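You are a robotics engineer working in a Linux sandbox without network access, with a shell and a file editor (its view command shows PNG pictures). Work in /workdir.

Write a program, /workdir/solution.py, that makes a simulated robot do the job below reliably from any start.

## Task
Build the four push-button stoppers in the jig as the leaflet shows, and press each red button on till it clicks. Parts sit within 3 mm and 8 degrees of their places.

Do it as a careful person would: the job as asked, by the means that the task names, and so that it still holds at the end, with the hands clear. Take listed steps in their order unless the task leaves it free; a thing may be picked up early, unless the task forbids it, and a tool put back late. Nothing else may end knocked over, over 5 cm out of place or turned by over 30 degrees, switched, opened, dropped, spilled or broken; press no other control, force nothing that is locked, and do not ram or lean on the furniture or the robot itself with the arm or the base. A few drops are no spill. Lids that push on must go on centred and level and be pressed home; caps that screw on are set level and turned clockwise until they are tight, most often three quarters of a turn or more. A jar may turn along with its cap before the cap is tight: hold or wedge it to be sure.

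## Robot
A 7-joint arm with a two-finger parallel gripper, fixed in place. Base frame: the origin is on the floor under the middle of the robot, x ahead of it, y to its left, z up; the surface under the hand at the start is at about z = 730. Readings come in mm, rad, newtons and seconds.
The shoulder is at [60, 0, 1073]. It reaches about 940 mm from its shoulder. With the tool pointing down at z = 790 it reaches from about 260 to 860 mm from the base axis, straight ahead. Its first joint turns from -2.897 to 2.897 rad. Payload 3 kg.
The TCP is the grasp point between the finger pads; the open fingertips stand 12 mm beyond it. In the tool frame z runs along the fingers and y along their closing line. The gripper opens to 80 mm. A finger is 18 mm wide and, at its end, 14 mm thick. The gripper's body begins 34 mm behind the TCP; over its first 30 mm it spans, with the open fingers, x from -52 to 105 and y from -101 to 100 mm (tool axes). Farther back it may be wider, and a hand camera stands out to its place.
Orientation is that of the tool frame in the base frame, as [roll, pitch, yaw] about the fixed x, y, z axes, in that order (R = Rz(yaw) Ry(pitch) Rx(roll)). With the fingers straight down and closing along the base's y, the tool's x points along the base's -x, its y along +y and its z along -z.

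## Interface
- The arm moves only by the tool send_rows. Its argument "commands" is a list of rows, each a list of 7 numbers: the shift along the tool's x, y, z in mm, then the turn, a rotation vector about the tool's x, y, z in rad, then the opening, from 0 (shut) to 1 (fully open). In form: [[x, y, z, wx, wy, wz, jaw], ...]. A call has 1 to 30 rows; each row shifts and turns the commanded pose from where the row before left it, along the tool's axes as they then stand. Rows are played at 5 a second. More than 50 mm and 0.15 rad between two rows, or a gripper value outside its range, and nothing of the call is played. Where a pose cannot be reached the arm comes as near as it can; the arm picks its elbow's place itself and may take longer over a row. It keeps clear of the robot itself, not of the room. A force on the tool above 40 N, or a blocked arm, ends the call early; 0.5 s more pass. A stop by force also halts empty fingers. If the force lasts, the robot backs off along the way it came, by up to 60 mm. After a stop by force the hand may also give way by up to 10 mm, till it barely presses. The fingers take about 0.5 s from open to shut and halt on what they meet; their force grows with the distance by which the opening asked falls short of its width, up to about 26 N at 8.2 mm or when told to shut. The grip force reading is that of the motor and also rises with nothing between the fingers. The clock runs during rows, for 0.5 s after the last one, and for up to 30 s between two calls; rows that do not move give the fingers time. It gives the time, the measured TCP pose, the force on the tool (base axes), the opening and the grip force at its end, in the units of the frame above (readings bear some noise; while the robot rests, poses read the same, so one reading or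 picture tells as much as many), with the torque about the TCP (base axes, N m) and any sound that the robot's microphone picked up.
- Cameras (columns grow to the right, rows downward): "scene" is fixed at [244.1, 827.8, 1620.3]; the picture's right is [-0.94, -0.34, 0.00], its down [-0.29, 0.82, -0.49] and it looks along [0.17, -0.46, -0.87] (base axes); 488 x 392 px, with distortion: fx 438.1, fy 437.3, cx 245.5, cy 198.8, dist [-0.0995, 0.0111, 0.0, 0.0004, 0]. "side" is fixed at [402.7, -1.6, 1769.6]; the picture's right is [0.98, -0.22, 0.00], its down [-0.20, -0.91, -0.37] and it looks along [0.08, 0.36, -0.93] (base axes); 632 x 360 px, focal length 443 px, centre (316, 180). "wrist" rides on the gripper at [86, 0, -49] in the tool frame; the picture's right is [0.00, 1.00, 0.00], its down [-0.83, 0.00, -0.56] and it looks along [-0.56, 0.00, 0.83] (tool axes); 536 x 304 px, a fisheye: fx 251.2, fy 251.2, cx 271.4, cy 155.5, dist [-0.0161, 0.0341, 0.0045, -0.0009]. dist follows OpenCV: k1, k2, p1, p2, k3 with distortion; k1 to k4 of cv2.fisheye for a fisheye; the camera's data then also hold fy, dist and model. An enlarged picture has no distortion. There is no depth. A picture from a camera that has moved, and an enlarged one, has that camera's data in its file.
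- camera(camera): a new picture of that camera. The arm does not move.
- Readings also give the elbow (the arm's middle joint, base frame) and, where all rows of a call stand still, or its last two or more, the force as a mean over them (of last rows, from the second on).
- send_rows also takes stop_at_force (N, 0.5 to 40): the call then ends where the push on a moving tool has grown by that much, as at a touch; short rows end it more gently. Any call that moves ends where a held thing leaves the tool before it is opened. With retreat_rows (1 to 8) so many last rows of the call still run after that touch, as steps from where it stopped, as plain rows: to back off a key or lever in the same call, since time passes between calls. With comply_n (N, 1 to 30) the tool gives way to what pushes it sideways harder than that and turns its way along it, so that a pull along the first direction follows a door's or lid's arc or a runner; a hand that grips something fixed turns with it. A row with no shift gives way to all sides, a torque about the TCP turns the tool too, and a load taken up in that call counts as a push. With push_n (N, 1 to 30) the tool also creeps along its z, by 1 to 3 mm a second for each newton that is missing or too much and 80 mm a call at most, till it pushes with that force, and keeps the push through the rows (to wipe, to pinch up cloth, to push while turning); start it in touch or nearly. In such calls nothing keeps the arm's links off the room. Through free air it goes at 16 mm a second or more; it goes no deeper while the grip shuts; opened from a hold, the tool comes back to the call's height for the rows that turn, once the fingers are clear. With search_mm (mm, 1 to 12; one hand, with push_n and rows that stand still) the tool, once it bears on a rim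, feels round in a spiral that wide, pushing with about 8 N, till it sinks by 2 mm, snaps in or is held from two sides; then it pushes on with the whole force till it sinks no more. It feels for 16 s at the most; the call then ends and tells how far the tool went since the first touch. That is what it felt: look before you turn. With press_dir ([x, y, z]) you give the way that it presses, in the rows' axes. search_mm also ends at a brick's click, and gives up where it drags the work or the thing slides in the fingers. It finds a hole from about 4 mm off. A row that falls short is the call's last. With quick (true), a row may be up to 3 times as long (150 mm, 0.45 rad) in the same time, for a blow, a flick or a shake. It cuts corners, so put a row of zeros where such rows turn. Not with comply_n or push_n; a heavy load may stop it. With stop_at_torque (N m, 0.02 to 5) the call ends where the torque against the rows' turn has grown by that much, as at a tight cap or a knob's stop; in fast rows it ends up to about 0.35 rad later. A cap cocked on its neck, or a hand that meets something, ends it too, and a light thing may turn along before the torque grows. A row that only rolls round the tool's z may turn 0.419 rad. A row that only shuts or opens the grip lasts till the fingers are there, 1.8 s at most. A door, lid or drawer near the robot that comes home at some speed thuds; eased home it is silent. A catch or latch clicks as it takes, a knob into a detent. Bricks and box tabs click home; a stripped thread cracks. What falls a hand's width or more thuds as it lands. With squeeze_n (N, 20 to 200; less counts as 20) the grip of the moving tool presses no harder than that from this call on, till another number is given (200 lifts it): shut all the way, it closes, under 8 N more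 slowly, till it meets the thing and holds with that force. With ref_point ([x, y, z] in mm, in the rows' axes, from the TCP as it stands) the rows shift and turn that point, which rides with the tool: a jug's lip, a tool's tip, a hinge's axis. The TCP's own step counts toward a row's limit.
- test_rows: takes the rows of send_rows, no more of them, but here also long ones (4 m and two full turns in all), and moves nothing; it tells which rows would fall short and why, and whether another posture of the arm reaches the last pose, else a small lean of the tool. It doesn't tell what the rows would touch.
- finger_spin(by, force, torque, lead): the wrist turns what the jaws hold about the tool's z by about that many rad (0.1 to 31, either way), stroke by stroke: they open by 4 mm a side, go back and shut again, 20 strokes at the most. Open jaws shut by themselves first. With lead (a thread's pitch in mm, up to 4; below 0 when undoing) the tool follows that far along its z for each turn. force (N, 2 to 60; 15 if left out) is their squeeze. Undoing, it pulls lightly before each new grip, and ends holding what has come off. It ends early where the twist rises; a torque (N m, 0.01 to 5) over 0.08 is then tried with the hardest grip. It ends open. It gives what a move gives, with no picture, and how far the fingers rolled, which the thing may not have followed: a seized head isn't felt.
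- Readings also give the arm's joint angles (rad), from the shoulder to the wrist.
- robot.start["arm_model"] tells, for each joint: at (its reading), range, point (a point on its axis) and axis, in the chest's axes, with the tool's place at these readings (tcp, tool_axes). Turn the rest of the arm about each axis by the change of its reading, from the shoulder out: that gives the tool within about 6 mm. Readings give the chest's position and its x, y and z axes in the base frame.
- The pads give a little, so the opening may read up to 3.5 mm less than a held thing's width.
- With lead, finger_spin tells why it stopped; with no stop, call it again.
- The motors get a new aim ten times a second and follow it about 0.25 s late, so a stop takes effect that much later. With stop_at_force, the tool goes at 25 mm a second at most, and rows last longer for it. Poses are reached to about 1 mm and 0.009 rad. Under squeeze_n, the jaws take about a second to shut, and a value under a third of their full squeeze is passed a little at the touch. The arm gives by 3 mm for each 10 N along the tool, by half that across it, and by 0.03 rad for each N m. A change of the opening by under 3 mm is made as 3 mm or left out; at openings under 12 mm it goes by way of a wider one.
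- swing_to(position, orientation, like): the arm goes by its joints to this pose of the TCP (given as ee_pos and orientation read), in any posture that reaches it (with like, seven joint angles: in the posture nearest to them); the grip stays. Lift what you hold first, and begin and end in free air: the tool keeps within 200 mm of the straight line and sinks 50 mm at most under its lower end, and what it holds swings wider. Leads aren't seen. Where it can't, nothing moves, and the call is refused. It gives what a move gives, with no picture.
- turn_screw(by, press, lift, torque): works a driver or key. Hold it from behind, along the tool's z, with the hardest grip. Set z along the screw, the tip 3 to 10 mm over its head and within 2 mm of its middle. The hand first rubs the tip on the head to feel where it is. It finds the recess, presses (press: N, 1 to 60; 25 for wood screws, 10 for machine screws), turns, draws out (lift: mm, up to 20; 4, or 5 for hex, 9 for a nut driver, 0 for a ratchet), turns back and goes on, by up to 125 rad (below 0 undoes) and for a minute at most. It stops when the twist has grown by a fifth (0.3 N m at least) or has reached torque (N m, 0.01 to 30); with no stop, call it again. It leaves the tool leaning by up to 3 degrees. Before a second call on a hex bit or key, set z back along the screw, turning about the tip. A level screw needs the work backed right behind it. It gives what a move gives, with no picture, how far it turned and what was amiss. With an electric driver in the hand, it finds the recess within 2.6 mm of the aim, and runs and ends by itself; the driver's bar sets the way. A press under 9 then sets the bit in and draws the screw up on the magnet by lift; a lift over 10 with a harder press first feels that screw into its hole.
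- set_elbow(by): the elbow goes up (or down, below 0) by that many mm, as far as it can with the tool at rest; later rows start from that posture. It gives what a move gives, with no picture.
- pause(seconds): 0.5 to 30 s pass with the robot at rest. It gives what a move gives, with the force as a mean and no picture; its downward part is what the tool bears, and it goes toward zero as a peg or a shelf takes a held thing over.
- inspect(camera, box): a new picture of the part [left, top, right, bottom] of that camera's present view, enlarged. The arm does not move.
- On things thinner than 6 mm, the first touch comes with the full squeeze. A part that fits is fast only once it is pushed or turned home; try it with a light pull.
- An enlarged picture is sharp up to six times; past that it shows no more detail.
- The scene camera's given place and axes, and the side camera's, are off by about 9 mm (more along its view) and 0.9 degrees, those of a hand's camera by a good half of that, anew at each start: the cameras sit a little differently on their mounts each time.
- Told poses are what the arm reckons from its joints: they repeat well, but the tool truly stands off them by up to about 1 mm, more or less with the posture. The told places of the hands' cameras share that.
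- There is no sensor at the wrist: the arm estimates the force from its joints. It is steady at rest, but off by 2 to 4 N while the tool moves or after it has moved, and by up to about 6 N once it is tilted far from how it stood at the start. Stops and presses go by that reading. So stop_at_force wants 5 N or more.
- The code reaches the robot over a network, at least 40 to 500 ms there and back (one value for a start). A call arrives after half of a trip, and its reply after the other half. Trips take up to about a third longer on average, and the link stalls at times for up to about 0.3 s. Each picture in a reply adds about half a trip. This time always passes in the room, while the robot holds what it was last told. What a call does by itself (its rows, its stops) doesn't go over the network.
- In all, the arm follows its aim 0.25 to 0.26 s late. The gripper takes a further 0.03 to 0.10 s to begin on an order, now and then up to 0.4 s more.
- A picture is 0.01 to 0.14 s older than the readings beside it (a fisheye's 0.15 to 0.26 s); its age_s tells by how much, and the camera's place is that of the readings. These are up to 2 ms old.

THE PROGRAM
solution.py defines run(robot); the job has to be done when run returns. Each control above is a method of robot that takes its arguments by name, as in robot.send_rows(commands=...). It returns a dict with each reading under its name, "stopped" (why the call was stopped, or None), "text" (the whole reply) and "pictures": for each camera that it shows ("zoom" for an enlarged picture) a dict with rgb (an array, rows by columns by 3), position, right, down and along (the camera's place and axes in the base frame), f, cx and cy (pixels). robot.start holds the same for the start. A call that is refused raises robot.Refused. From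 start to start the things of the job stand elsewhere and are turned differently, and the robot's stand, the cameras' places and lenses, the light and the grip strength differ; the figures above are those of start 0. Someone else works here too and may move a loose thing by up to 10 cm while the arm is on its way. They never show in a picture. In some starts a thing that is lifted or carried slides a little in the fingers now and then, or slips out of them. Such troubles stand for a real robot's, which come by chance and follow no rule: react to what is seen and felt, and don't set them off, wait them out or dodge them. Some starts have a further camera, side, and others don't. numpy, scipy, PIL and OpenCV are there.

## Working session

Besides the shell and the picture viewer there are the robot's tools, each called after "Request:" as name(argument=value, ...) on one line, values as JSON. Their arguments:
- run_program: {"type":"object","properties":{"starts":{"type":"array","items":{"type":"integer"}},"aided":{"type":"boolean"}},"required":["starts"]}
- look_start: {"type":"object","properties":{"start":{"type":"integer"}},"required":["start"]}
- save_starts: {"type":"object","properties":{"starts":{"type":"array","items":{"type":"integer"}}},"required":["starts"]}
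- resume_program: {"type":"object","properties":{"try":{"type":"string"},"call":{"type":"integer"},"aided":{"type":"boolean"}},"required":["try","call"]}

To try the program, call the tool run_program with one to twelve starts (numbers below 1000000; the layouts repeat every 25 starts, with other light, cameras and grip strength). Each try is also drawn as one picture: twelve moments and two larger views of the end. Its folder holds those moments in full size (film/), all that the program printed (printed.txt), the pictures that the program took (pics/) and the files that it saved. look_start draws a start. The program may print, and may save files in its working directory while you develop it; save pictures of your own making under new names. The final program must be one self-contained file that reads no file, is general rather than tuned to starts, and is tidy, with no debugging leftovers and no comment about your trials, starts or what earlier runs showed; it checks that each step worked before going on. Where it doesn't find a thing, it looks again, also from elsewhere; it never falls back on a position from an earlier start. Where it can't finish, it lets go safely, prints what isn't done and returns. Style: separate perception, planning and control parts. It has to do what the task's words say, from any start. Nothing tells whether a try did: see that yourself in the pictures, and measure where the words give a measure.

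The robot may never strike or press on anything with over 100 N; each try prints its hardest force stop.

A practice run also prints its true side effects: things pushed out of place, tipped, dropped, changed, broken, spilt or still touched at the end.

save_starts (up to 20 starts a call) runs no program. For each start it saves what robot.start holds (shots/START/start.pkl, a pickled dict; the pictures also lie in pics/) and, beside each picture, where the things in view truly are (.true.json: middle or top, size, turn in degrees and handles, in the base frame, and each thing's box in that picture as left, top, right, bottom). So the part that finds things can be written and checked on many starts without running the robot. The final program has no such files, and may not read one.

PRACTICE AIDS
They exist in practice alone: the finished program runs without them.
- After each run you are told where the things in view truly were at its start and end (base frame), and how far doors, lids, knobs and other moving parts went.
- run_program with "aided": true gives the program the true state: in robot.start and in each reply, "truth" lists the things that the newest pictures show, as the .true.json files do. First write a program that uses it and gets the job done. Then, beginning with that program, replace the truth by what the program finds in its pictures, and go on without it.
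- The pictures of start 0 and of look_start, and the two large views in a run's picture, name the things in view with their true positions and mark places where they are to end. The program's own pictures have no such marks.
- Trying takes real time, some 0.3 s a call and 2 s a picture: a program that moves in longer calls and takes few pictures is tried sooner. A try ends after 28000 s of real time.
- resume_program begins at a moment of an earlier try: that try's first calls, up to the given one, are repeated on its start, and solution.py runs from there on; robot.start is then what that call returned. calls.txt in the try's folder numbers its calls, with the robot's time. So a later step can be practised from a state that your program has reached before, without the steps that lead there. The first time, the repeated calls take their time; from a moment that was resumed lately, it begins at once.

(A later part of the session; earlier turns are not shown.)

```bash
cd /workdir; cat src/c_planning.py
```

```text
# ======================================================================================
# Planning
# ======================================================================================

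SHOULDER = np.array([60.0, 0.0, 1073.0])
UPPER_ARM, FOREARM, FOREARM_BEND = 326.6, 392.8, 0.212
ARM_REACH = 714.0                         # from the shoulder to the wrist, with a little in hand
WRIST_BACK, WRIST_ASIDE = 207.0, 88.0     # the wrist from the TCP, along and across the tool
TWIST_RANGE = (-1.7, 3.35)                # of the tool against the forearm
FOREARM_BALLS = np.array([(0, 0, 58), (0, 78, 57), (70, 88, 44), (140, 78, 44), (200, 45, 52),
                          (265, 0, 62), (335, 0, 62)], float)       # back from the wrist, to its left, radius
HOVER = 80.0                              # height of the TCP over the table that clears all loose parts
CARRY = 68.0                              # the same for the underside of a carried part
ROOMY = 4.0                               # a gap that needs no second thought


@dataclass
class Grasp:
    part: Part
    pose: Pose
    opening: float
    room: float = 0.0


@dataclass
class Hold:
    """A part in the fingers, with its pose in the tool frame."""
    kind: Kind
    foot: np.ndarray
    axes: np.ndarray

    @classmethod
    def of(cls, part, pose):
        return cls(part.kind, (part.foot - pose.at) @ pose.axes, pose.axes.T @ part.axes)

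    def part(self, pose):
        return Part(self.kind, pose.at + pose.axes @ self.foot, pose.axes @ self.axes)

    def skin(self):
        return self.foot + self.kind.shape.skin @ self.axes.T


def bearing(point):
    return azimuth(point - SHOULDER)


class Posture:
    """How the arm stands, near enough, with the tool at a pose and the elbow up."""

    def __init__(self, pose):
        along = pose.axes[:, 2]
        head = pose.at - WRIST_BACK * along
        wrist = head - WRIST_ASIDE * unit(head - SHOULDER)
        for _ in range(2):
            span, outward = np.linalg.norm(wrist - SHOULDER), heading(bearing(wrist))
            corner = np.arccos(np.clip((span ** 2 + FOREARM ** 2 - UPPER_ARM ** 2) / (2 * span * FOREARM), -1, 1))
            dip = np.arcsin((SHOULDER[2] - wrist[2]) / span) + corner + FOREARM_BEND
            lead = min(dip, 0.7, np.arctan2(-along[2], along @ outward) - 0.25)
            ahead = outward * np.cos(lead) - UP * np.sin(lead)
            inward = unit(along * (ahead @ along) - ahead)
            wrist = head + WRIST_ASIDE * inward
        left, forearm = cross(along, inward), outward * np.cos(dip) - UP * np.sin(dip)
        twist = np.arctan2(-pose.axes[:, 0] @ left, pose.axes[:, 0] @ inward)
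        twist += 2 * np.pi * round((pose.yaw - bearing(pose.at) - twist) / (2 * np.pi))
        self.reachable = (np.linalg.norm(wrist - SHOULDER) <= ARM_REACH and level_distance(head, SHOULDER) > 215
                          and TWIST_RANGE[0] <= twist <= TWIST_RANGE[1])
        self.balls = np.vstack([head + np.outer([75, 38, 0, -36], along), (head + wrist) / 2,
                                wrist - np.outer(FOREARM_BALLS[:, 0], forearm) + np.outer(FOREARM_BALLS[:, 1], left)])
        self.radii = np.concatenate([np.full(5, 54.0), FOREARM_BALLS[:, 2]])


def reachable(pose):
    return Posture(pose).reachable


class Surroundings:
    """Everything that the arm could meet, leaving out a part that it is to take."""

    def __init__(self, scene, without=None):
        self.jig, self.table = scene.jig, scene.table
        things = scene.jig.nests + [scene.card] + [part for part in scene.loose if part is not without]
        self.points = np.vstack([scene.jig.plate()] + [thing.skin() for thing in things])
        self.tree = cKDTree(self.points)

    def room(self, poses, opening, hold=None, enough=-np.inf):
        """The least gap round the arm, the hand and what it holds; no more is sought once it is under enough."""
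        boxes = np.vstack([HAND_BOXES, finger_boxes(opening)])
        corners = box_corners(boxes).reshape(-1, 3)
        held = hold.skin() if hold else corners[-1:]
        lower, upper = corners.min(0) - 30, corners.max(0) + 30
        least = 30.0
        for pose in poses:
            posture = Posture(pose)
            if not posture.reachable:
                return -np.inf
            hand, balls = self.jig.local(pose.at + np.vstack([corners, held]) @ pose.axes.T), self.jig.local(posture.balls)
            least = min(least, hand[:8 * len(HAND_BOXES), 2].min(), (balls[:, 2] - posture.radii).min(),
                        *(gaps.min() for gaps in self.table.wall_gaps(hand[:, 0])),
                        *((gaps - posture.radii).min() for gaps in self.table.wall_gaps(balls[:, 0])))
            if least >= enough:
                local = (self.points - pose.at) @ pose.axes
                local = local[((local > lower) & (local < upper)).all(1), None]
                gaps = np.maximum(np.maximum(boxes[:, 0] - local, local - boxes[:, 1]), 0)
                least = min(least, np.sqrt((gaps ** 2).sum(-1).min(initial=900.0)),
                            (self.tree.query(posture.balls)[0] - posture.radii).min(),
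                            self.tree.query(pose.at + held @ pose.axes.T, distance_upper_bound=30)[0].min())
            if least < enough:
                break
        return least


def lowest(pose, boxes):
    return pose.at[2] + (box_corners(boxes) @ pose.axes[2]).min()


def descent(pose, table):
    """The poses on the way straight down to a pose."""
    return [pose] + pose.steps_to(pose.at_height(table + HOVER), 12, 1)


def grasp_options(scene, part, lean):
    """Ways to take an upright part with the tool leaning so far, each with how much speaks against it."""
    kind = part.kind
    for yaw in bearing(part.foot) + np.radians(np.arange(-95, 215, 5 if abs(lean) > 0.4 else 10)):
        centred = Pose(part.foot + kind.grip * UP, yaw, lean)
        centred = centred.moved(UP * max(0, scene.jig.table + 1.5 - lowest(centred, finger_boxes(0))))
        short = centred.moved(min(6, kind.shape.height / 3) * (0.6 * UP * (kind.grip > 25) - np.sign(lean) * heading(yaw)))
        for pose in (centred, short) if lean else (centred,):
            for spare in (18, 9):
                handicap = abs(yaw - scene.jig.facing) * (0.3 if lean else 1) + 3 * (lean != 0) + 4 * abs(lean)
                handicap += 1.5 * (pose is short) + (spare < 12) + 6 * sum(pose.is_like(other) for other in scene.failed)
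                yield Grasp(part, pose, kind.width + spare), handicap


def plan_grasp(scene, part, leans=(0, -15, 15, -25, 25, 35, -35, -45, -52)):
    """The best grasp: with room round it, the tool upright if it can be, and little turning; or None."""
    around = Surroundings(scene, without=part)
    best, best_merit = None, -np.inf
    for lean in np.radians(leans):
        for grasp, handicap in sorted(grasp_options(scene, part, lean), key=lambda option: option[1]):
            needed = max(1.0, (best_merit + handicap) / 2)
            if needed < 8:
                grasp.room = around.room(descent(grasp.pose, scene.jig.table), grasp.opening, enough=needed)
                if grasp.room > needed:
                    best, best_merit = grasp, 2 * min(grasp.room, 8) - handicap
        if best and best.room > (ROOMY if lean == 0 else 6):
            break
    return best


def choose_grasp(scene, kind, near):
    """The grasp of the handiest known part of a kind, or None."""
    parts = sorted((part for part in scene.loose if part.kind is kind), key=lambda part: level_distance(part.foot, near))
    for part in parts:
        grasp = plan_grasp(scene, part, leans=[0])
        if grasp and grasp.room > ROOMY:
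            return grasp
    return max(filter(None, (plan_grasp(scene, part) for part in parts)), key=lambda grasp: grasp.room, default=None)


def in_the_open(scene, pose, reach=680):
    """The pose, moved level till it is well within reach and off the walls."""
    right = scene.jig.local(pose.at)[0]
    for side, gap in zip(scene.table.walls, scene.table.wall_gaps(right)):
        pose = pose.moved(-side * scene.jig.axes[:, 0] * max(0, 135 - gap))
    distance = level_distance(pose.at, SHOULDER)
    return pose.moved(heading(bearing(pose.at)) * (np.clip(distance, 290, reach) - distance))


def plan_route(scene, start, goal, opening, hold):
    """Poses to pass on a short way to the goal that is in reach and clear, or None."""
    around, jig = Surroundings(scene), scene.jig
    front = jig.local(scene.card.foot)[1] - 150

    def stops(pose):
        before_card = pose.moved(-jig.axes[:, 1] * max(0, jig.local(pose.at)[1] - front))
        return [[]] + [[replace(stop, lean=0.0)] for stop in
                       (in_the_open(scene, pose), before_card, in_the_open(scene, before_card))]

    routes = [[goal]]
    for lift in (0, 15, 40, 90):
        z = max(start.at[2], goal.at[2]) + lift
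        first, last = start.at_height(z), goal.at_height(z)
        routes += [[first, *early, *late, last, goal] for early in stops(first) for late in stops(last)]
    routes.sort(key=lambda route: sum(np.linalg.norm(b.at - a.at) + 1 for a, b in zip([start] + route, route)))
    ends = [around.room([pose], opening, hold) for pose in (start, goal)]
    for wanted in (12, 5):
        for route in routes:
            poses = [pose for a, b in zip([start] + route, route) for pose in a.steps_to(b, 12, 0.1)]
            leaving = [pose for pose in poses if level_distance(pose.at, start.at) < 25]
            arriving = [pose for pose in poses if level_distance(pose.at, goal.at) < 25]
            between = [pose for pose in poses if min(level_distance(pose.at, end.at) for end in (start, goal)) >= 25]
            close = min(wanted, *(max(end, -5) - 0.5 for end in ends))
            if around.room(between, opening, hold, wanted) >= wanted and around.room(arriving, opening, hold, close) >= close \
                    and (ends[0] == -np.inf or around.room(leaving, opening, hold, close) >= close):
                return route
    return None


def plan_put_down(scene, hold, pose):
    """The nearest pose that stands a held part on bare table, where it is easy to take again; or None."""
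    jig, around = scene.jig, Surroundings(scene)
    left, right, near, _ = scene.table.area
    spots = jig.place(lattice(np.arange(left + 60, right - 59, 20), np.arange(near + 45, 100, 20), [0]))
    spots = sorted((spot for spot in spots if 330 < level_distance(spot, SHOULDER) < 760), key=lambda spot: level_distance(spot, pose.at))
    footprints = cKDTree(around.points[around.points[:, 2] < jig.table + 70, :2])
    for gap in (40, 24, 12):
        for spot in spots:
            if footprints.query(spot[:2])[0] < hold.kind.shape.radius + gap:
                continue
            for swing in (0, 0.4, -0.4, 0.8, -0.8):
                goal = Pose(spot, pose.yaw + swing + (bearing(spot) - bearing(pose.at)) * (pose.lean != 0), pose.lean)
                goal = goal.moved(spot - hold.part(goal).foot)
                if around.room(descent(goal, jig.table), hold.kind.width + 14, hold, 8) >= 8:
                    again = plan_grasp(scene, Part(hold.kind, spot), leans=[0])
                    if again and again.room > ROOMY:
                        return goal
                    break
    return None
```

```bash
cd /workdir; cat src/d_control.py; cat src/z_dev.py
```

```text
# ======================================================================================
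# Control
# ======================================================================================

FULL_OPENING = 80.0


class Trouble(Exception):
    """A step did not work; the message says how."""


class Dropped(Trouble):
    """The held part has left the fingers."""


class Arm:
    """Moves of the tool between poses, and of the fingers."""

    def __init__(self, robot):
        self.robot, self.reply = robot, robot.start
        self.opening = min(self.reply["grip_width"], FULL_OPENING)
        self.hold = None
        self.sounds = []

    @property
    def axes(self):
        return Rotation.from_euler("xyz", self.reply["orientation"]).as_matrix()

    @property
    def pose(self):
        at, axes = np.array(self.reply["ee_pos"], float), self.axes
        yaw = azimuth(axes[:, 1]) - np.pi / 2
        yaw += 2 * np.pi * round((bearing(at) - self.reply["joint angles"][6] - yaw) / (2 * np.pi))
        return Pose(at, yaw, float(np.arctan2(axes[:, 2] @ heading(yaw), -axes[2, 2])))

    @property
    def width(self):
        return self.reply["grip_width"]

    @property
    def fingers(self):
        return Fingers(self.pose, self.width)

    def send(self, rows, **options):
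        """Plays rows of shift and turn; tells whether they ran to their end."""
        jaw = min(self.opening / FULL_OPENING, 1.0)
        self.reply = self.robot.send_rows(commands=[[*map(float, row), jaw] for row in rows], **options)
        self.sounds += [line for line in self.reply["text"].splitlines() if line.startswith("heard")]
        if self.hold and self.width < self.hold.kind.width / 2:
            kind, self.hold = self.hold.kind, None
            raise Dropped(f"the {kind.name} left the fingers")
        return not self.reply["stopped"]

    def rest(self, rows, **options):
        return self.send(np.zeros((rows, 6)), **options)

    def move(self, route, step=None, **options):
        """Goes straight from pose to pose; tells whether nothing stopped it."""
        step = step or (22 if self.hold else 42)
        poses = [pose for a, b in zip([self.pose] + route, route) for pose in a.steps_to(b, step, 0.13)]
        for first in range(0, len(poses), 29):
            at, axes, rows = self.pose.at, self.axes, []
            for pose in poses[first:first + 29]:
                swing = Rotation.from_matrix(axes.T @ pose.axes).as_rotvec()
                swing *= np.linalg.norm(swing) > 0.007
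                rows.append([*((pose.at - at) @ axes), *swing])
                at, axes = pose.at, axes @ turn(swing)
            if not self.send(rows + [np.zeros(6)], **options):
                return False
        return True

    def settle(self, pose, tolerance=0.35):
        """Goes to a pose close by and takes out the error that a move leaves."""
        for _ in range(4):
            if abs(self.pose.at - pose.at).max() < tolerance:
                return
            self.move([pose])

    def lower(self, pose, step, force):
        """Goes to a pose gently; tells whether it got there without meeting anything."""
        self.move([pose], step, stop_at_force=force)
        return np.linalg.norm(self.pose.at - pose.at) < 2.0

    def open(self, opening):
        self.opening, self.hold = opening, None
        self.rest(3)

    def close(self, squeeze):
        self.opening = 0.0
        self.rest(6, squeeze_n=squeeze)


class HandCamera:
    def __init__(self, arm):
        self.arm, self.correction = arm, np.zeros(6)
        self.lens = self.whole()
        self.mount = (self.lens.eye - arm.pose.at) @ arm.axes, arm.axes.T @ self.lens.axes

    def aim(self, target, distance, yaw, lean):
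        """The pose that has the target in the middle of the picture."""
        pose = Pose(target, yaw, lean)
        return pose.moved(-pose.axes @ (self.mount[0] + distance * self.mount[1][:, 2]))

    def whole(self):
        return View(self.arm.robot.camera(camera="wrist")["pictures"]["wrist"], self.correction)

    def shoot(self, points, margin=4):
        """An enlarged picture that takes in the points."""
        self.lens.told = self.arm.pose.at + self.arm.axes @ self.mount[0], self.arm.axes @ self.mount[1]
        pixels = self.lens.correct(self.correction).project(points)
        lower = np.clip(pixels.min(0) - margin, 0, self.lens.size - 24)
        upper = np.clip(pixels.max(0) + margin, lower + 24, self.lens.size)
        reply = self.arm.robot.inspect(camera="wrist", box=[float(edge) for edge in (*lower, *upper)])
        return View(reply["pictures"]["zoom"], self.correction)


class Builder:
    """The job, step by step."""

    def __init__(self, robot):
        self.robot, self.arm = robot, Arm(robot)
        self.camera = HandCamera(self.arm)
        self.scene, self.bodies = None, None

    # ---------------------------------------------------------------- getting to know the table

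    def locate_jig(self):
        """Finds the jig roughly and brings the hand high over it."""
        arm, high = self.arm, TABLE_HEIGHT + 325
        guesses = [find_jig(View(picture), TABLE_HEIGHT) for picture in self.robot.start["pictures"].values()]
        lookouts = [(jig.origin, jig.facing) for jig in guesses if jig]
        lookouts += [(SHOULDER + 520 * heading(angle), angle) for angle in bearing(arm.pose.at) + np.array([0, -0.7, 0.7, -1.4])]
        arm.opening = FULL_OPENING
        for target, facing in lookouts:
            arm.move([arm.pose.at_height(high), Pose(target - 90 * heading(facing), facing).at_height(high)])
            jig = find_jig(self.camera.whole(), TABLE_HEIGHT)
            if jig:
                return jig
        raise Trouble("the jig was not found")

    def calibrate_camera(self, jig):
        """Looks at the empty nests from several sides; gives the exact jig."""
        target = jig.place([0, 0, PLATE_HEIGHT])
        outline = jig.place(lattice([-150, 150], [-36, 36], [PLATE_HEIGHT]))
        sides = [(0, -30, 280), (70, 0, 300), (0, 0, 260), (-70, 0, 300), (0, 20, 280), (0, 0, 190)]
        for attempt in range(3):
            views = []
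            for yaw, lean, distance in sides:
                self.arm.move([self.camera.aim(target, distance + 15 * attempt, jig.facing + np.radians(yaw), np.radians(lean))])
                self.arm.rest(1)
                views.append(self.camera.shoot(outline))
            correction, found, misfit = calibrate(views, jig)
            if misfit < 0.8:
                self.camera.correction = correction
                return found
        raise Trouble("the nests could not be measured")

    def measure_table(self, jig):
        """Finds the table's edges, and the walls beside it."""
        for away, height in ((-135, 335), (-170, 380), (-100, 400)):
            self.arm.move([Pose(jig.place([0, away, height]), jig.facing)])
            self.arm.rest(1)
            table = find_table(self.camera.whole(), jig)
            if table:
                return table
        raise Trouble("the table's edges were not found")

    def read_leaflet(self, jig):
        """Finds the leaflet and reads which body goes in which nest."""
        card = None
        for right, distance in ((0, 450), (-70, 420), (70, 420), (0, 500)):
            self.arm.move([self.camera.aim(jig.place([right, 220, 115]), distance, jig.facing, np.radians(28))])
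            card = find_card([self.camera.shoot(jig.place(lattice([-340, 340], [130, 300], [0, 200])))], jig) or card
            if card:
                panel = card.place(*lattice([95, 210], [160, 240]).T)
                bodies = read_body_order(self.camera.shoot(panel), card)
                if bodies:
                    return card, bodies
        raise Trouble("the leaflet could not be read")

    def note(self, parts):
        """Puts freshly seen parts in the map."""
        for part in parts:
            rivals = [other for other in self.scene.loose if overlap(part, other)]
            if all(part.score > other.score for other in rivals):
                self.scene.loose = [other for other in self.scene.loose if other not in rivals] + [part]

    def look_over(self, area):
        """A picture of an area (left, right, near, far) of the table, and the parts in it."""
        limits = self.scene.table.area
        area = np.clip(area, np.repeat(limits[::2], 2) - [25] * 4, np.repeat(limits[1::2], 2) + [25] * 4)
        view = self.camera.shoot(self.scene.jig.place(lattice(np.linspace(area[0], area[1], 3), area[2:], [0, 35])))
        area = np.clip(area, np.repeat(limits[::2], 2), np.repeat(limits[1::2], 2))
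        return view, spot_parts(view, self.scene, self.arm.fingers, area)

    def survey(self, shift=0.0):
        """Maps the loose parts afresh."""
        jig, table, seen = self.scene.jig, self.scene.table, []
        self.arm.opening = FULL_OPENING
        rights = np.linspace(table.left + 135, table.right - 135, 4) + shift
        for right in rights[::-1] if jig.local(self.arm.pose.at)[0] > 0 else rights:
            self.travel(in_the_open(self.scene, Pose(jig.place([right, -50, 305]), jig.facing, np.radians(-10))))
            for near, far in ((table.near - 5, 40), (-10, table.far - 30)):
                seen += self.look_over((right - 180, right + 180, near, far))[1]
        self.scene.loose = []
        self.note(seen)

    def look_round(self, point):
        """Looks from higher up at the table round a point."""
        jig = self.scene.jig
        right, away, _ = jig.local(point)
        self.arm.opening = FULL_OPENING
        self.travel(in_the_open(self.scene, Pose(jig.place([right, min(away, 0), 230]), jig.facing, np.radians(-10))))
        self.note(self.look_over((right - 135, right + 135, away - 135, away + 135))[1])

    # ---------------------------------------------------------------- handling parts

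    def travel(self, goal):
        arm = self.arm
        route = plan_route(self.scene, arm.pose, goal, max(arm.opening, arm.width), arm.hold)
        if route is None:
            raise Trouble("there is no clear way")
        if not arm.move(route) or np.linalg.norm(arm.pose.at - goal.at) > 5:
            raise Trouble(f"a move fell short: {arm.reply['stopped']}")

    def rise(self, height):
        self.arm.move([self.arm.pose.at_height(max(self.arm.pose.at[2], self.scene.jig.table + height))])

    def sight(self, grasp):
        """Looks at a part and its neighbours from over it; gives the part as it stands now, or None."""
        right, away, _ = self.scene.jig.local(grasp.part.foot)
        view, parts = self.look_over((right - 62, right + 62, away - 62, away + 62))
        part = fit_part(view, grasp.part, 6, covers=[self.arm.fingers])
        rivals = [other for other in parts if overlap(other, part) and other.kind is not part.kind]
        self.scene.loose = [other for other in self.scene.loose if other is not grasp.part and not any(overlap(other, new) for new in parts)]
        if part.score < GOOD_FIT or rivals or not (part.kind is SPRING or has_tint(view, part)):
            self.scene.loose += parts
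            return None
        self.scene.loose += [part] + [other for other in parts if not overlap(other, part)]
        return part

    def take(self, grasp):
        """Takes a part off the table; tells whether it is in the fingers."""
        arm, scene, table = self.arm, self.scene, self.scene.jig.table
        arm.opening = grasp.opening
        self.travel(grasp.pose.at_height(table + HOVER))
        part = self.sight(grasp)
        if part is None:
            self.look_round(grasp.part.foot)
            return False
        pose = grasp.pose.moved(part.foot - grasp.part.foot)
        if Surroundings(scene, without=part).room(descent(pose, table), grasp.opening) < min(grasp.room, ROOMY) - 0.9:
            return False
        arm.move([pose.at_height(table + HOVER)])
        if not arm.lower(pose.moved(2 * UP), 5, 9):
            scene.failed.append(pose)
            self.rise(HOVER)
            return False
        arm.settle(pose, 0.5)
        hold = Hold.of(part, arm.pose)
        arm.close(part.kind.squeeze)
        if not -4.5 < arm.width - part.kind.width < 1.5:
            scene.failed.append(pose)
            if arm.width < 3:
                scene.loose.remove(part)
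            arm.open(grasp.opening)
            self.rise(HOVER)
            return False
        scene.loose.remove(part)
        arm.hold = hold
        self.rise(CARRY + pose.at[2] - table)
        return True

    def put_down(self):
        """Stands the held part on bare table."""
        arm, hold = self.arm, self.arm.hold
        goal = plan_put_down(self.scene, hold, arm.pose)
        if goal is None:
            raise Trouble(f"there is no room to put the {hold.kind.name} down")
        self.travel(goal.moved(CARRY * UP))
        arm.move([goal.moved(20 * UP)])
        arm.lower(goal, 2, 6)
        arm.open(hold.kind.width + 14)
        self.scene.loose.append(Part(hold.kind, hold.part(goal).foot))
        self.rise(HOVER)

    def fetch(self, kind, nest):
        """Gets a part of this kind into the upright hand."""
        surveys = 0
        for _ in range(10):
            grasp = choose_grasp(self.scene, kind, nest.floor)
            if grasp is None and surveys == 2:
                break
            if grasp is None:
                self.survey(shift=(45, -45)[surveys])
                surveys += 1
            elif self.take(grasp):
                if grasp.pose.lean == 0:
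                    return
                self.put_down()
        raise Trouble(f"no {kind.name} could be picked up")

    def check_hold(self):
        """Measures the part in the fingers; tells whether it still sits as it was taken."""
        arm = self.arm
        expected = arm.hold.part(arm.pose)
        view = self.camera.shoot(expected.skin(), 14)
        part = fit_held(view, expected, arm.fingers)
        if part.score < GOOD_FIT or part.tilt > 0.06 or np.linalg.norm(part.foot - expected.foot) > 3:
            return False
        arm.hold = Hold.of(part, arm.pose)
        return True

    def over_nest(self, nest, height):
        """The pose that centres the held part over a nest, its foot so high over the plate."""
        pose = Pose(nest.axis, self.scene.jig.facing)
        return pose.moved(nest.axis + height * UP - self.arm.hold.part(pose).foot)

    def insert(self, nest):
        """Lowers the held part into its place; tells whether it went in and was let go."""
        arm, kind = self.arm, self.arm.hold.kind
        entry = NEST_RING.height if kind is STEM else STEM.shape.height
        self.travel(self.over_nest(nest, STEM.shape.height + 8))
        if kind is STEM:
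            arm.move([self.over_nest(nest, entry + 8)])
        for _ in range(3):
            if not self.check_hold():
                break
            arm.settle(self.over_nest(nest, entry + 3))
            if self.press_on(nest) if kind is BUTTON else arm.lower(self.over_nest(nest, kind.let_go), 2.5, 7):
                arm.open(kind.width + 12)
                self.rise(102)
                return True
            arm.move([self.over_nest(nest, entry + 8)])
        arm.move([self.over_nest(nest, STEM.shape.height + 8)])
        self.put_down()
        return False

    def press_on(self, nest):
        """Sets the held button on its stem and presses; tells whether it clicked."""
        arm = self.arm
        arm.sounds.clear()
        arm.lower(self.over_nest(nest, BUTTON.seat + 0.5), 1.5, 6)
        for options in ({"push_n": 11}, {"push_n": 16}, {"push_n": 16, "search_mm": 2}):
            if not any("snap" in sound or "click" in sound for sound in arm.sounds):
                arm.rest(10, **options)
        return any("snap" in sound or "click" in sound for sound in arm.sounds)

    def confirm(self, nest, kind):
        """Looks whether a part of this kind sits home in the nest, and notes where the stem's tip is."""
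        arm = self.arm
        arm.open(70)
        expected = Part(kind, nest.axis + kind.seat * UP)
        stem = Part(STEM, nest.axis)
        view = self.camera.shoot(np.vstack([expected.skin(), stem.skin()]), 10)
        part = fit_part(view, expected, 3, covers=[arm.fingers, nest])
        if part.score < GOOD_FIT or level_distance(part.foot, nest.floor) > 2.5:
            return False
        nest.parts.append(part)
        if kind is not BUTTON:
            tip = fit_part(view, stem, 2, covers=[arm.fingers] + nest.parts[1:], shape=STEM_TIP)
            nest.axis = tip.foot if tip.score > GOOD_FIT and level_distance(tip.foot, part.foot) < 1.5 else part.foot - kind.seat * UP
        return True

    def add(self, nest, kind):
        """Adds one part to a nest; tells whether that worked."""
        for _ in range(5):
            try:
                self.fetch(kind, nest)
                if self.insert(nest):
                    return self.confirm(nest, kind)
            except Dropped:
                place = self.arm.pose.at
                self.rise(HOVER + 25)
                self.look_round(place)
        return False

    # ---------------------------------------------------------------- the job

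    def prepare(self):
        jig = self.calibrate_camera(self.locate_jig())
        table = self.measure_table(jig)
        card, self.bodies = self.read_leaflet(jig)
        self.scene = Scene(jig, table, card)
        self.survey()

    def build(self):
        """Does the leaflet's steps in their order; gives what is left undone."""
        nests, undone = self.scene.jig.nests, []
        for done, step in enumerate([[STEM] * 4, [SEAL] * 4, self.bodies, [SPRING] * 4, [BUTTON] * 4]):
            for nest, kind in zip(nests, step):
                if len(nest.parts) == done and not self.add(nest, kind):
                    undone.append(f"nest {nest.name}, from the {kind.name} on")
        return undone

    def withdraw(self):
        """Lets go of anything held and takes the hand clear."""
        if self.arm.hold:
            self.put_down()
        self.arm.move([self.arm.pose.moved(90 * UP)])


def run(robot):
    builder = Builder(robot)
    try:
        builder.prepare()
        undone = builder.build()
    except (Trouble, robot.Refused) as trouble:
        undone = [str(trouble)]
    builder.withdraw()
    print("Not done: " + "; ".join(undone) if undone else "All four stoppers are built and their buttons clicked.")


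# ------------------------------------------------------------------ dev wrapper
import re as _re, time as _time, traceback as _tb, pickle as _pk, os as _os
_LOG = open('log.txt', 'w'); _N = [0]; _DEPTH = [0]; _CUR = [None]; _TRUTH = []; _LAST = [None]; _KEEP = []
def _log(*a): print(' ' * _DEPTH[0], *a, file=_LOG, flush=True)
def _f(x):
    if isinstance(x, Part): return f"<{x.kind.name} {x.foot.round(1).tolist()} ax{x.axes[:, 2].round(2).tolist() if x.axes[2, 2] < 0.9995 else ''} s{x.score:.2f}>"
    if isinstance(x, Pose): return f"<P {x.at.round(1).tolist()} y{np.degrees(x.yaw):.0f} l{np.degrees(x.lean):.0f}>"
    if isinstance(x, Grasp): return f"<G {_f(x.part)} {_f(x.pose)} o{x.opening:.0f} r{x.room:.1f}>"
    if isinstance(x, (Kind, Nest)): return x.name
    if isinstance(x, Table): return str(x)
    if isinstance(x, (list, tuple)): return '[' + ', '.join(_f(i) for i in x) + ']'
    if isinstance(x, np.ndarray): return str(x.round(2).tolist()) if x.size < 10 else 'arr'
    if isinstance(x, (float, np.floating)): return f'{x:.2f}'
    if isinstance(x, (int, str, bool, np.bool_, type(None))): return str(x)
    return type(x).__name__
class _Spy:
    def __init__(s, r): s.r = r; s.start = r.start; s.Refused = r.Refused
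    def __getattr__(s, n):
        f = getattr(s.r, n)
        def g(**k):
            l = f(**k); _N[0] += 1
            if n in ('inspect', 'camera'): _TRUTH[:] = l.get('truth') or []
            if n == 'send_rows': _LAST[0] = l
            if n == 'send_rows':
                lines = [t[:150] for t in l['text'].split('\n') if not _re.match(r'(clock|ee_pos|orientation|ft_force|mean force|torque|grip_|joint|elbow|chest|stops so)', t)]
                _log(f"#{_N[0]} t{l['clock']} n{len(k['commands'])}", {a: b for a, b in k.items() if a != 'commands'} or '', l['ee_pos'], 'F', l['ft_force'], 'w', l['grip_width'], l['grip_force'], *lines)
            else: _log(f'#{_N[0]}', n)
            return l
        return g
def _trace(cls, name):
    f = getattr(cls, name)
    def g(self, *a, **k):
        _log('>', name, _f(a)); _DEPTH[0] += 1
        try: r = f(self, *a, **k)
        except Exception as e:
            _DEPTH[0] -= 1; _log('!', name, repr(e)); raise
        _DEPTH[0] -= 1
        if r is not None: _log('<', name, _f(r))
        return r
    setattr(cls, name, g)
for _n, _v in list(vars(Builder).items()):
    if callable(_v) and not _n.startswith('_') and _n not in ('over_nest', 'note', 'rise'): _trace(Builder, _n)
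_shoot = HandCamera.shoot
def _shoot2(self, *a, **k):
    v = _shoot(self, *a, **k); v.n = _N[0]; b = _CUR[0]; fr = _tb.extract_stack()
    v.truth = list(_TRUTH); v.why = [x.name for x in fr if x.name in vars(Builder)][-1]
    _os.makedirs('v', exist_ok=True); cv2.imwrite(f'v/{v.n:03d}_{v.why}.png', v.rgb[..., ::-1])
    P = lambda p: (p.kind.name, p.foot, p.axes, p.score)
    _KEEP.append(dict(n=v.n, truth=v.truth, q=self.arm.reply['joint angles'], why=v.why, told=v.told, focal=v.focal, centre=v.centre, corr=self.correction, pose=vars(self.arm.pose), width=self.arm.width,
                      hold=self.arm.hold and (self.arm.hold.kind.name, self.arm.hold.foot, self.arm.hold.axes),
                      scene=b.scene and dict(jig=(b.scene.jig.origin, b.scene.jig.facing), table=vars(b.scene.table), card=(b.scene.card.foot, b.scene.card.facing), loose=[P(p) for p in b.scene.loose],
                                             nests=[(n.axis, [P(p) for p in n.parts]) for n in b.scene.jig.nests])))
    return v
HandCamera.shoot = _shoot2
_fit = fit_part
def fit_part(view, part, *a, **k):
    r = _fit(view, part, *a, **k)
    if _tb.extract_stack()[-2].name in (*vars(Builder), 'fit_held'): _log('fit', _f(r), 'moved', _f(r.foot - part.foot), 'tip' if k.get('shape') else '', _true(r))
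    return r
def _true(r):
    T = [t for t in _TRUTH if r.kind.name.split()[-1] == t['name'].split()[-1] and np.linalg.norm(np.array(t['centre']) - r.middle) < 25]
    return ' '.join(f"TRUE{(np.array(t['centre']) - r.middle).round(1).tolist()} {t.get('size')}" for t in T)
_cal = calibrate
def calibrate(views, jig):
    r = _cal(views, jig); _log('CAL', _f(r[0][:3]), _f(np.degrees(r[0][3:])), _f(r[1].origin), _f(np.degrees(r[1].facing)), _f(r[2])); return r
_init = Builder.__init__
def _init2(self, robot): _CUR[0] = self; _init(self, robot)
Builder.__init__ = _init2
_run = run
def run(robot):
    t = _time.time()
    try: _run(_Spy(robot))
    except Exception: _log(_tb.format_exc()); print(_tb.format_exc()[-600:])
    _pk.dump(_KEEP, open('views.pkl', 'wb')); _log('real', round(_time.time() - t), 'cpu', round(_time.process_time()))
```

```bash
cd /workdir; cat dev/ld.py dev/rep.py dev/show.sh dev/t_surv.py; ls runs | tail -30
```

```text
import sys,pickle,glob,json,time
exec(''.join(open(f'/workdir/src/{n}.py').read() for n in ('a_model','b_perception','c_planning')))
sys.path.insert(0,'/workdir/dev'); from mont import mont
KN={k.name:k for k in KINDS}
def views(run):
    out={}
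    for r in pickle.load(open(f'/workdir/runs/{run}/views.pkl','rb')):
        rgb=cv2.imread(f"/workdir/runs/{run}/v/{r['n']:03d}_{r['why']}.png")[...,::-1]
        p,A=r['told']; r['pic']=dict(rgb=rgb,f=r['focal'][0],fy=r['focal'][1],cx=r['centre'][0]+.5,cy=r['centre'][1]+.5,position=p,right=A[:,0],down=A[:,1],along=A[:,2]); out[r['n']]=r
    return out
def view_of(r): return View(r['pic'],r['corr'])
def draw(v,parts,name,covers=(),shapes=None):
    im=cv2.resize(v.rgb[...,::-1].copy(),None,fx=2,fy=2,interpolation=cv2.INTER_CUBIC)
    for i,p in enumerate(parts):
        sh=(shapes[i] if shapes else p.kind.shape).variants[0]
        pts,_=visible_edges(v,sh,p,0.7,covers)
        for u in (v.project(pts+p.foot)+.5)*2-.5: cv2.circle(im,tuple(int(round(x)) for x in u),1,[(0,255,255),(0,0,255),(0,255,0)][i%3],-1)
    cv2.imwrite(name,im)
def scene_in(r):
    s=r['scene']; sc=Scene(Jig(*s['jig']),Table(**s['table']),Card(*s['card']),[Part(KN[k],f,a,c) for k,f,a,c in s['loose']])
    for n,(ax,ps) in zip(sc.jig.nests,s['nests']): n.axis=ax; n.parts=[Part(KN[k],f,a,c) for k,f,a,c in ps]
    return sc
def pose_in(r): return Pose(**{k:r['pose'][k] for k in('at','yaw','lean')})
def view_of(r): return View(r['pic'],r['corr'],[Block(pose_in(r),b) for b in finger_boxes(r['width'])])
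def scene_in(r,V=None):
    s=r['scene']; t=dict(s['table']); t.setdefault('colour',None); sc=Scene(Jig(*s['jig']),Table(**t),Card(*s['card']),[Part(KN[k],f,a,c) for k,f,a,c in s['loose']])
    for n,(ax,ps) in zip(sc.jig.nests,s['nests']): n.axis=ax; n.parts=[Part(KN[k],f,a,c) for k,f,a,c in ps]
    return sc
def wpic(f):
    d=json.load(open(f[:-4]+'.json')); d['rgb']=cv2.imread(f)[...,::-1]; return d
def table_of(run,r): return find_table(View(wpic(sorted(glob.glob(f'/workdir/{run}/pics/*wrist.png'))[-1]),r['corr']),Jig(*r['scene']['jig']))
import sys,re,glob,os
import numpy as np
for d in sorted(glob.glob(f'/workdir/runs/{sys.argv[1]}*')):
    L=open(d+'/log.txt').read().split('\n'); n='0'; ev=[]; cur=''; Fmax=0
    for l in L:
        s=l.strip()
        m=re.match(r'#(\d+)',s)
        if m: n=m[1]
        if s.startswith('> add'): cur=s[7:-1]
        m=re.search(r' F (\[[^\]]*\])',s)
        if m: Fmax=max(Fmax,np.linalg.norm(eval(m[1])))
        if re.match(r'< \w+ False',s) or s.startswith('!') or s.startswith(('> put_down','> look_round','> survey','> set_upright','> clear','> mend','> tip','> seek')): ev.append(f"#{n} {cur}: {s[:70]}")
        elif 'stopped' in s or 'short' in s or ('heard' in s and 'snap' not in s): ev.append(f"#{n} {cur}: "+s[s.find('] F')+2:][:130])
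    print(os.path.basename(d),'snaps',sum('snap' in l for l in L),'Fmax',round(Fmax),[l for l in L if 'CAL' in l][-1][-28:],L[-2]); print('   '+'\n   '.join(ev[1:]))
show () 
{ 
    awk -v a="#$2 " -v b="#$3 " 'index($0,a){p=1} p{print} index($0,b){exit}' runs/$1/log.txt | sed 's/; the commanded pose.*//; s/ \[[0-9.]*, [0-9.]*, [0-9.]*\]$//' | grep -v "^ *[<>] \(look_over\|sight\|travel\)" | cut -c1-${4:-170}
}
exec(open('dev/ld.py').read())
import collections
ST=collections.defaultdict(list)
for run in sorted(glob.glob(f'runs/{sys.argv[1]}*')):
    V=views(run[5:]); N=[n for n in V if V[n]['why']=='look_over'][:8]; T=table_of(run,V[N[0]]); t=time.time(); P=[]
    known=scene_in(V[[n for n in V if V[n]['why']=='look_over'][8]]).loose
    for n in N:
        sc=scene_in(V[n]); sc.table=T; v=view_of(V[n]); Q=spot_parts(v,sc,T.area); P+=Q
        for p in Q:
            ex=read(v.log,np.clip(v.project(p.foot+p.kind.shape.flesh),0,v.size-1)[None])[0]-T.colour
            ST[p.kind.name].append((p.score,np.median(ex@p.kind.tint),np.median(abs(ex[:,2]-ex[:,0]-.2))))
    U=[]
    for p in sorted(P,key=lambda p:-p.score):
        if not any(overlap(p,q) for q in U): U.append(p)
    print(run,len(U),[sum(p.kind is k for p in U) for k in KINDS],'new',[(p.kind.name,sc.jig.local(p.foot)[:2].round().tolist(),round(p.score,2)) for p in U if not any(overlap(p,q) for q in known)],'lost',[(p.kind.name,sc.jig.local(p.foot)[:2].round().tolist()) for p in known if not any(overlap(p,q) for q in U)],round(time.time()-t))
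for k in ST: a=np.array(ST[k]); print(k,len(a),*[np.percentile(a[:,i],[0,10,50,100]).round(2) for i in range(3)])
002_start0
003_start0
004_start0
004_start3
005_start1
005_start10
005_start2
005_start4
005_start6
005_start8
006_start0
007_start0
008_start0
009_start0
010_start0
011_start0
012_start0
013_start6
014_start10
014_start4
014_start6
015_start0
015_start1
015_start10
015_start2
015_start4
015_start6
```

```bash
cd /workdir; ls runs/015_start0 runs/015_start0/film; ls runs/015_start0/v | head -30; python3 dev/rep.py 015
```

```text
runs/015_start0:
calls.txt
film
film.png
log.txt
pics
printed.txt
solution.py
v
views.pkl

runs/015_start0/film:
00_0s.png
01_34s.png
02_55s.png
03_92s.png
04_129s.png
05_182s.png
06_228s.png
07_314s.png
08_436s.png
09_567s.png
10_633s.png
11_706s.png
006_calibrate_camera.png
009_calibrate_camera.png
012_calibrate_camera.png
015_calibrate_camera.png
018_calibrate_camera.png
021_calibrate_camera.png
029_read_leaflet.png
030_read_leaflet.png
032_look_over.png
033_look_over.png
035_look_over.png
036_look_over.png
038_look_over.png
039_look_over.png
041_look_over.png
042_look_over.png
044_look_over.png
052_check_hold.png
059_confirm.png
061_look_over.png
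070_check_hold.png
076_confirm.png
078_look_over.png
086_check_hold.png
095_confirm.png
097_look_over.png
105_check_hold.png
114_confirm.png
116_look_over.png
123_check_hold.png
015_start0 snaps 4 Fmax 12 , 364.78, 729.95] 45.12 0.25  real 1046 cpu 45
   #174 D, seal: > put_down []
   #409 D, button: > put_down []
   #412 D, button: F [-1.1, 2.8, 0.7] w 33.0 26.1 stopped in row 12: the force on the tool changed by as much as was asked; the commanded pose now li
015_start1 snaps 4 Fmax 11 , 364.46, 730.32] 45.12 0.25  real 1154 cpu 43
   #181 D, seal: > put_down []
   #183 D, seal: F [-0.4, 0.4, -0.5] w 10.0 0.0 stopped in row 4: the held thing left the tool; the commanded pose is now the measured one
   #183 D, seal: ! put_down Dropped('the seal left the fingers')
   #183 D, seal: ! fetch Dropped('the seal left the fingers')
   #184 D, seal: > look_round [[271.4, 622.3, 767.2]]
   #197 D, seal: F [0.0, 0.8, 0.6] w 29.0 19.7 stopped in row 10: the force on the tool changed by as much as was asked; the commanded pose now lie
   #339 D, spring: > put_down []
015_start10 snaps 4 Fmax 12 , 400.84, 731.55] 45.20 0.25  real 1023 cpu 45
   #240 C, black body: > put_down []
   #342 D, spring: F [-0.9, 0.4, 1.5] w 0.0 0.1 stopped in row 9: the held thing left the tool; the commanded pose is now the measured one
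   #342 D, spring: ! travel Dropped('the spring left the fingers')
   #342 D, spring: ! insert Dropped('the spring left the fingers')
   #343 D, spring: > look_round [[364.3, 458.9, 834.7]]
   #426 D, button: > put_down []
   #427 D, button: F [-0.2, -0.1, -1.2] w 0.0 17.8 stopped in row 9: the held thing left the tool; the commanded pose is now the measured one
   #427 D, button: ! travel Dropped('the button left the fingers')
   #427 D, button: ! put_down Dropped('the button left the fingers')
   #427 D, button: ! fetch Dropped('the button left the fingers')
   #428 D, button: > look_round [[736.5, 308.3, 816.7]]
015_start2 snaps 4 Fmax 11 6, 364.1, 729.91] 44.81 0.25  real 903 cpu 41
   
015_start4 snaps 4 Fmax 13 , 435.27, 730.26] 45.03 0.25  real 1032 cpu 45
   #27 : > survey []
   #63 B, stem: > look_round [[398.86, 605.91, 730.26]]
   #65 B, stem: < take False
   #229 C, black body: > put_down []
   #331 D, spring: > put_down []
   #415 D, button: > put_down []
015_start6 snaps 4 Fmax 12 , 329.18, 730.17] 44.83 0.25  real 1102 cpu 48
   #99 D, stem: > survey []
   #233 B, black body: > put_down []
   #265 C, black body: > put_down []
   #438 D, button: > put_down []
```

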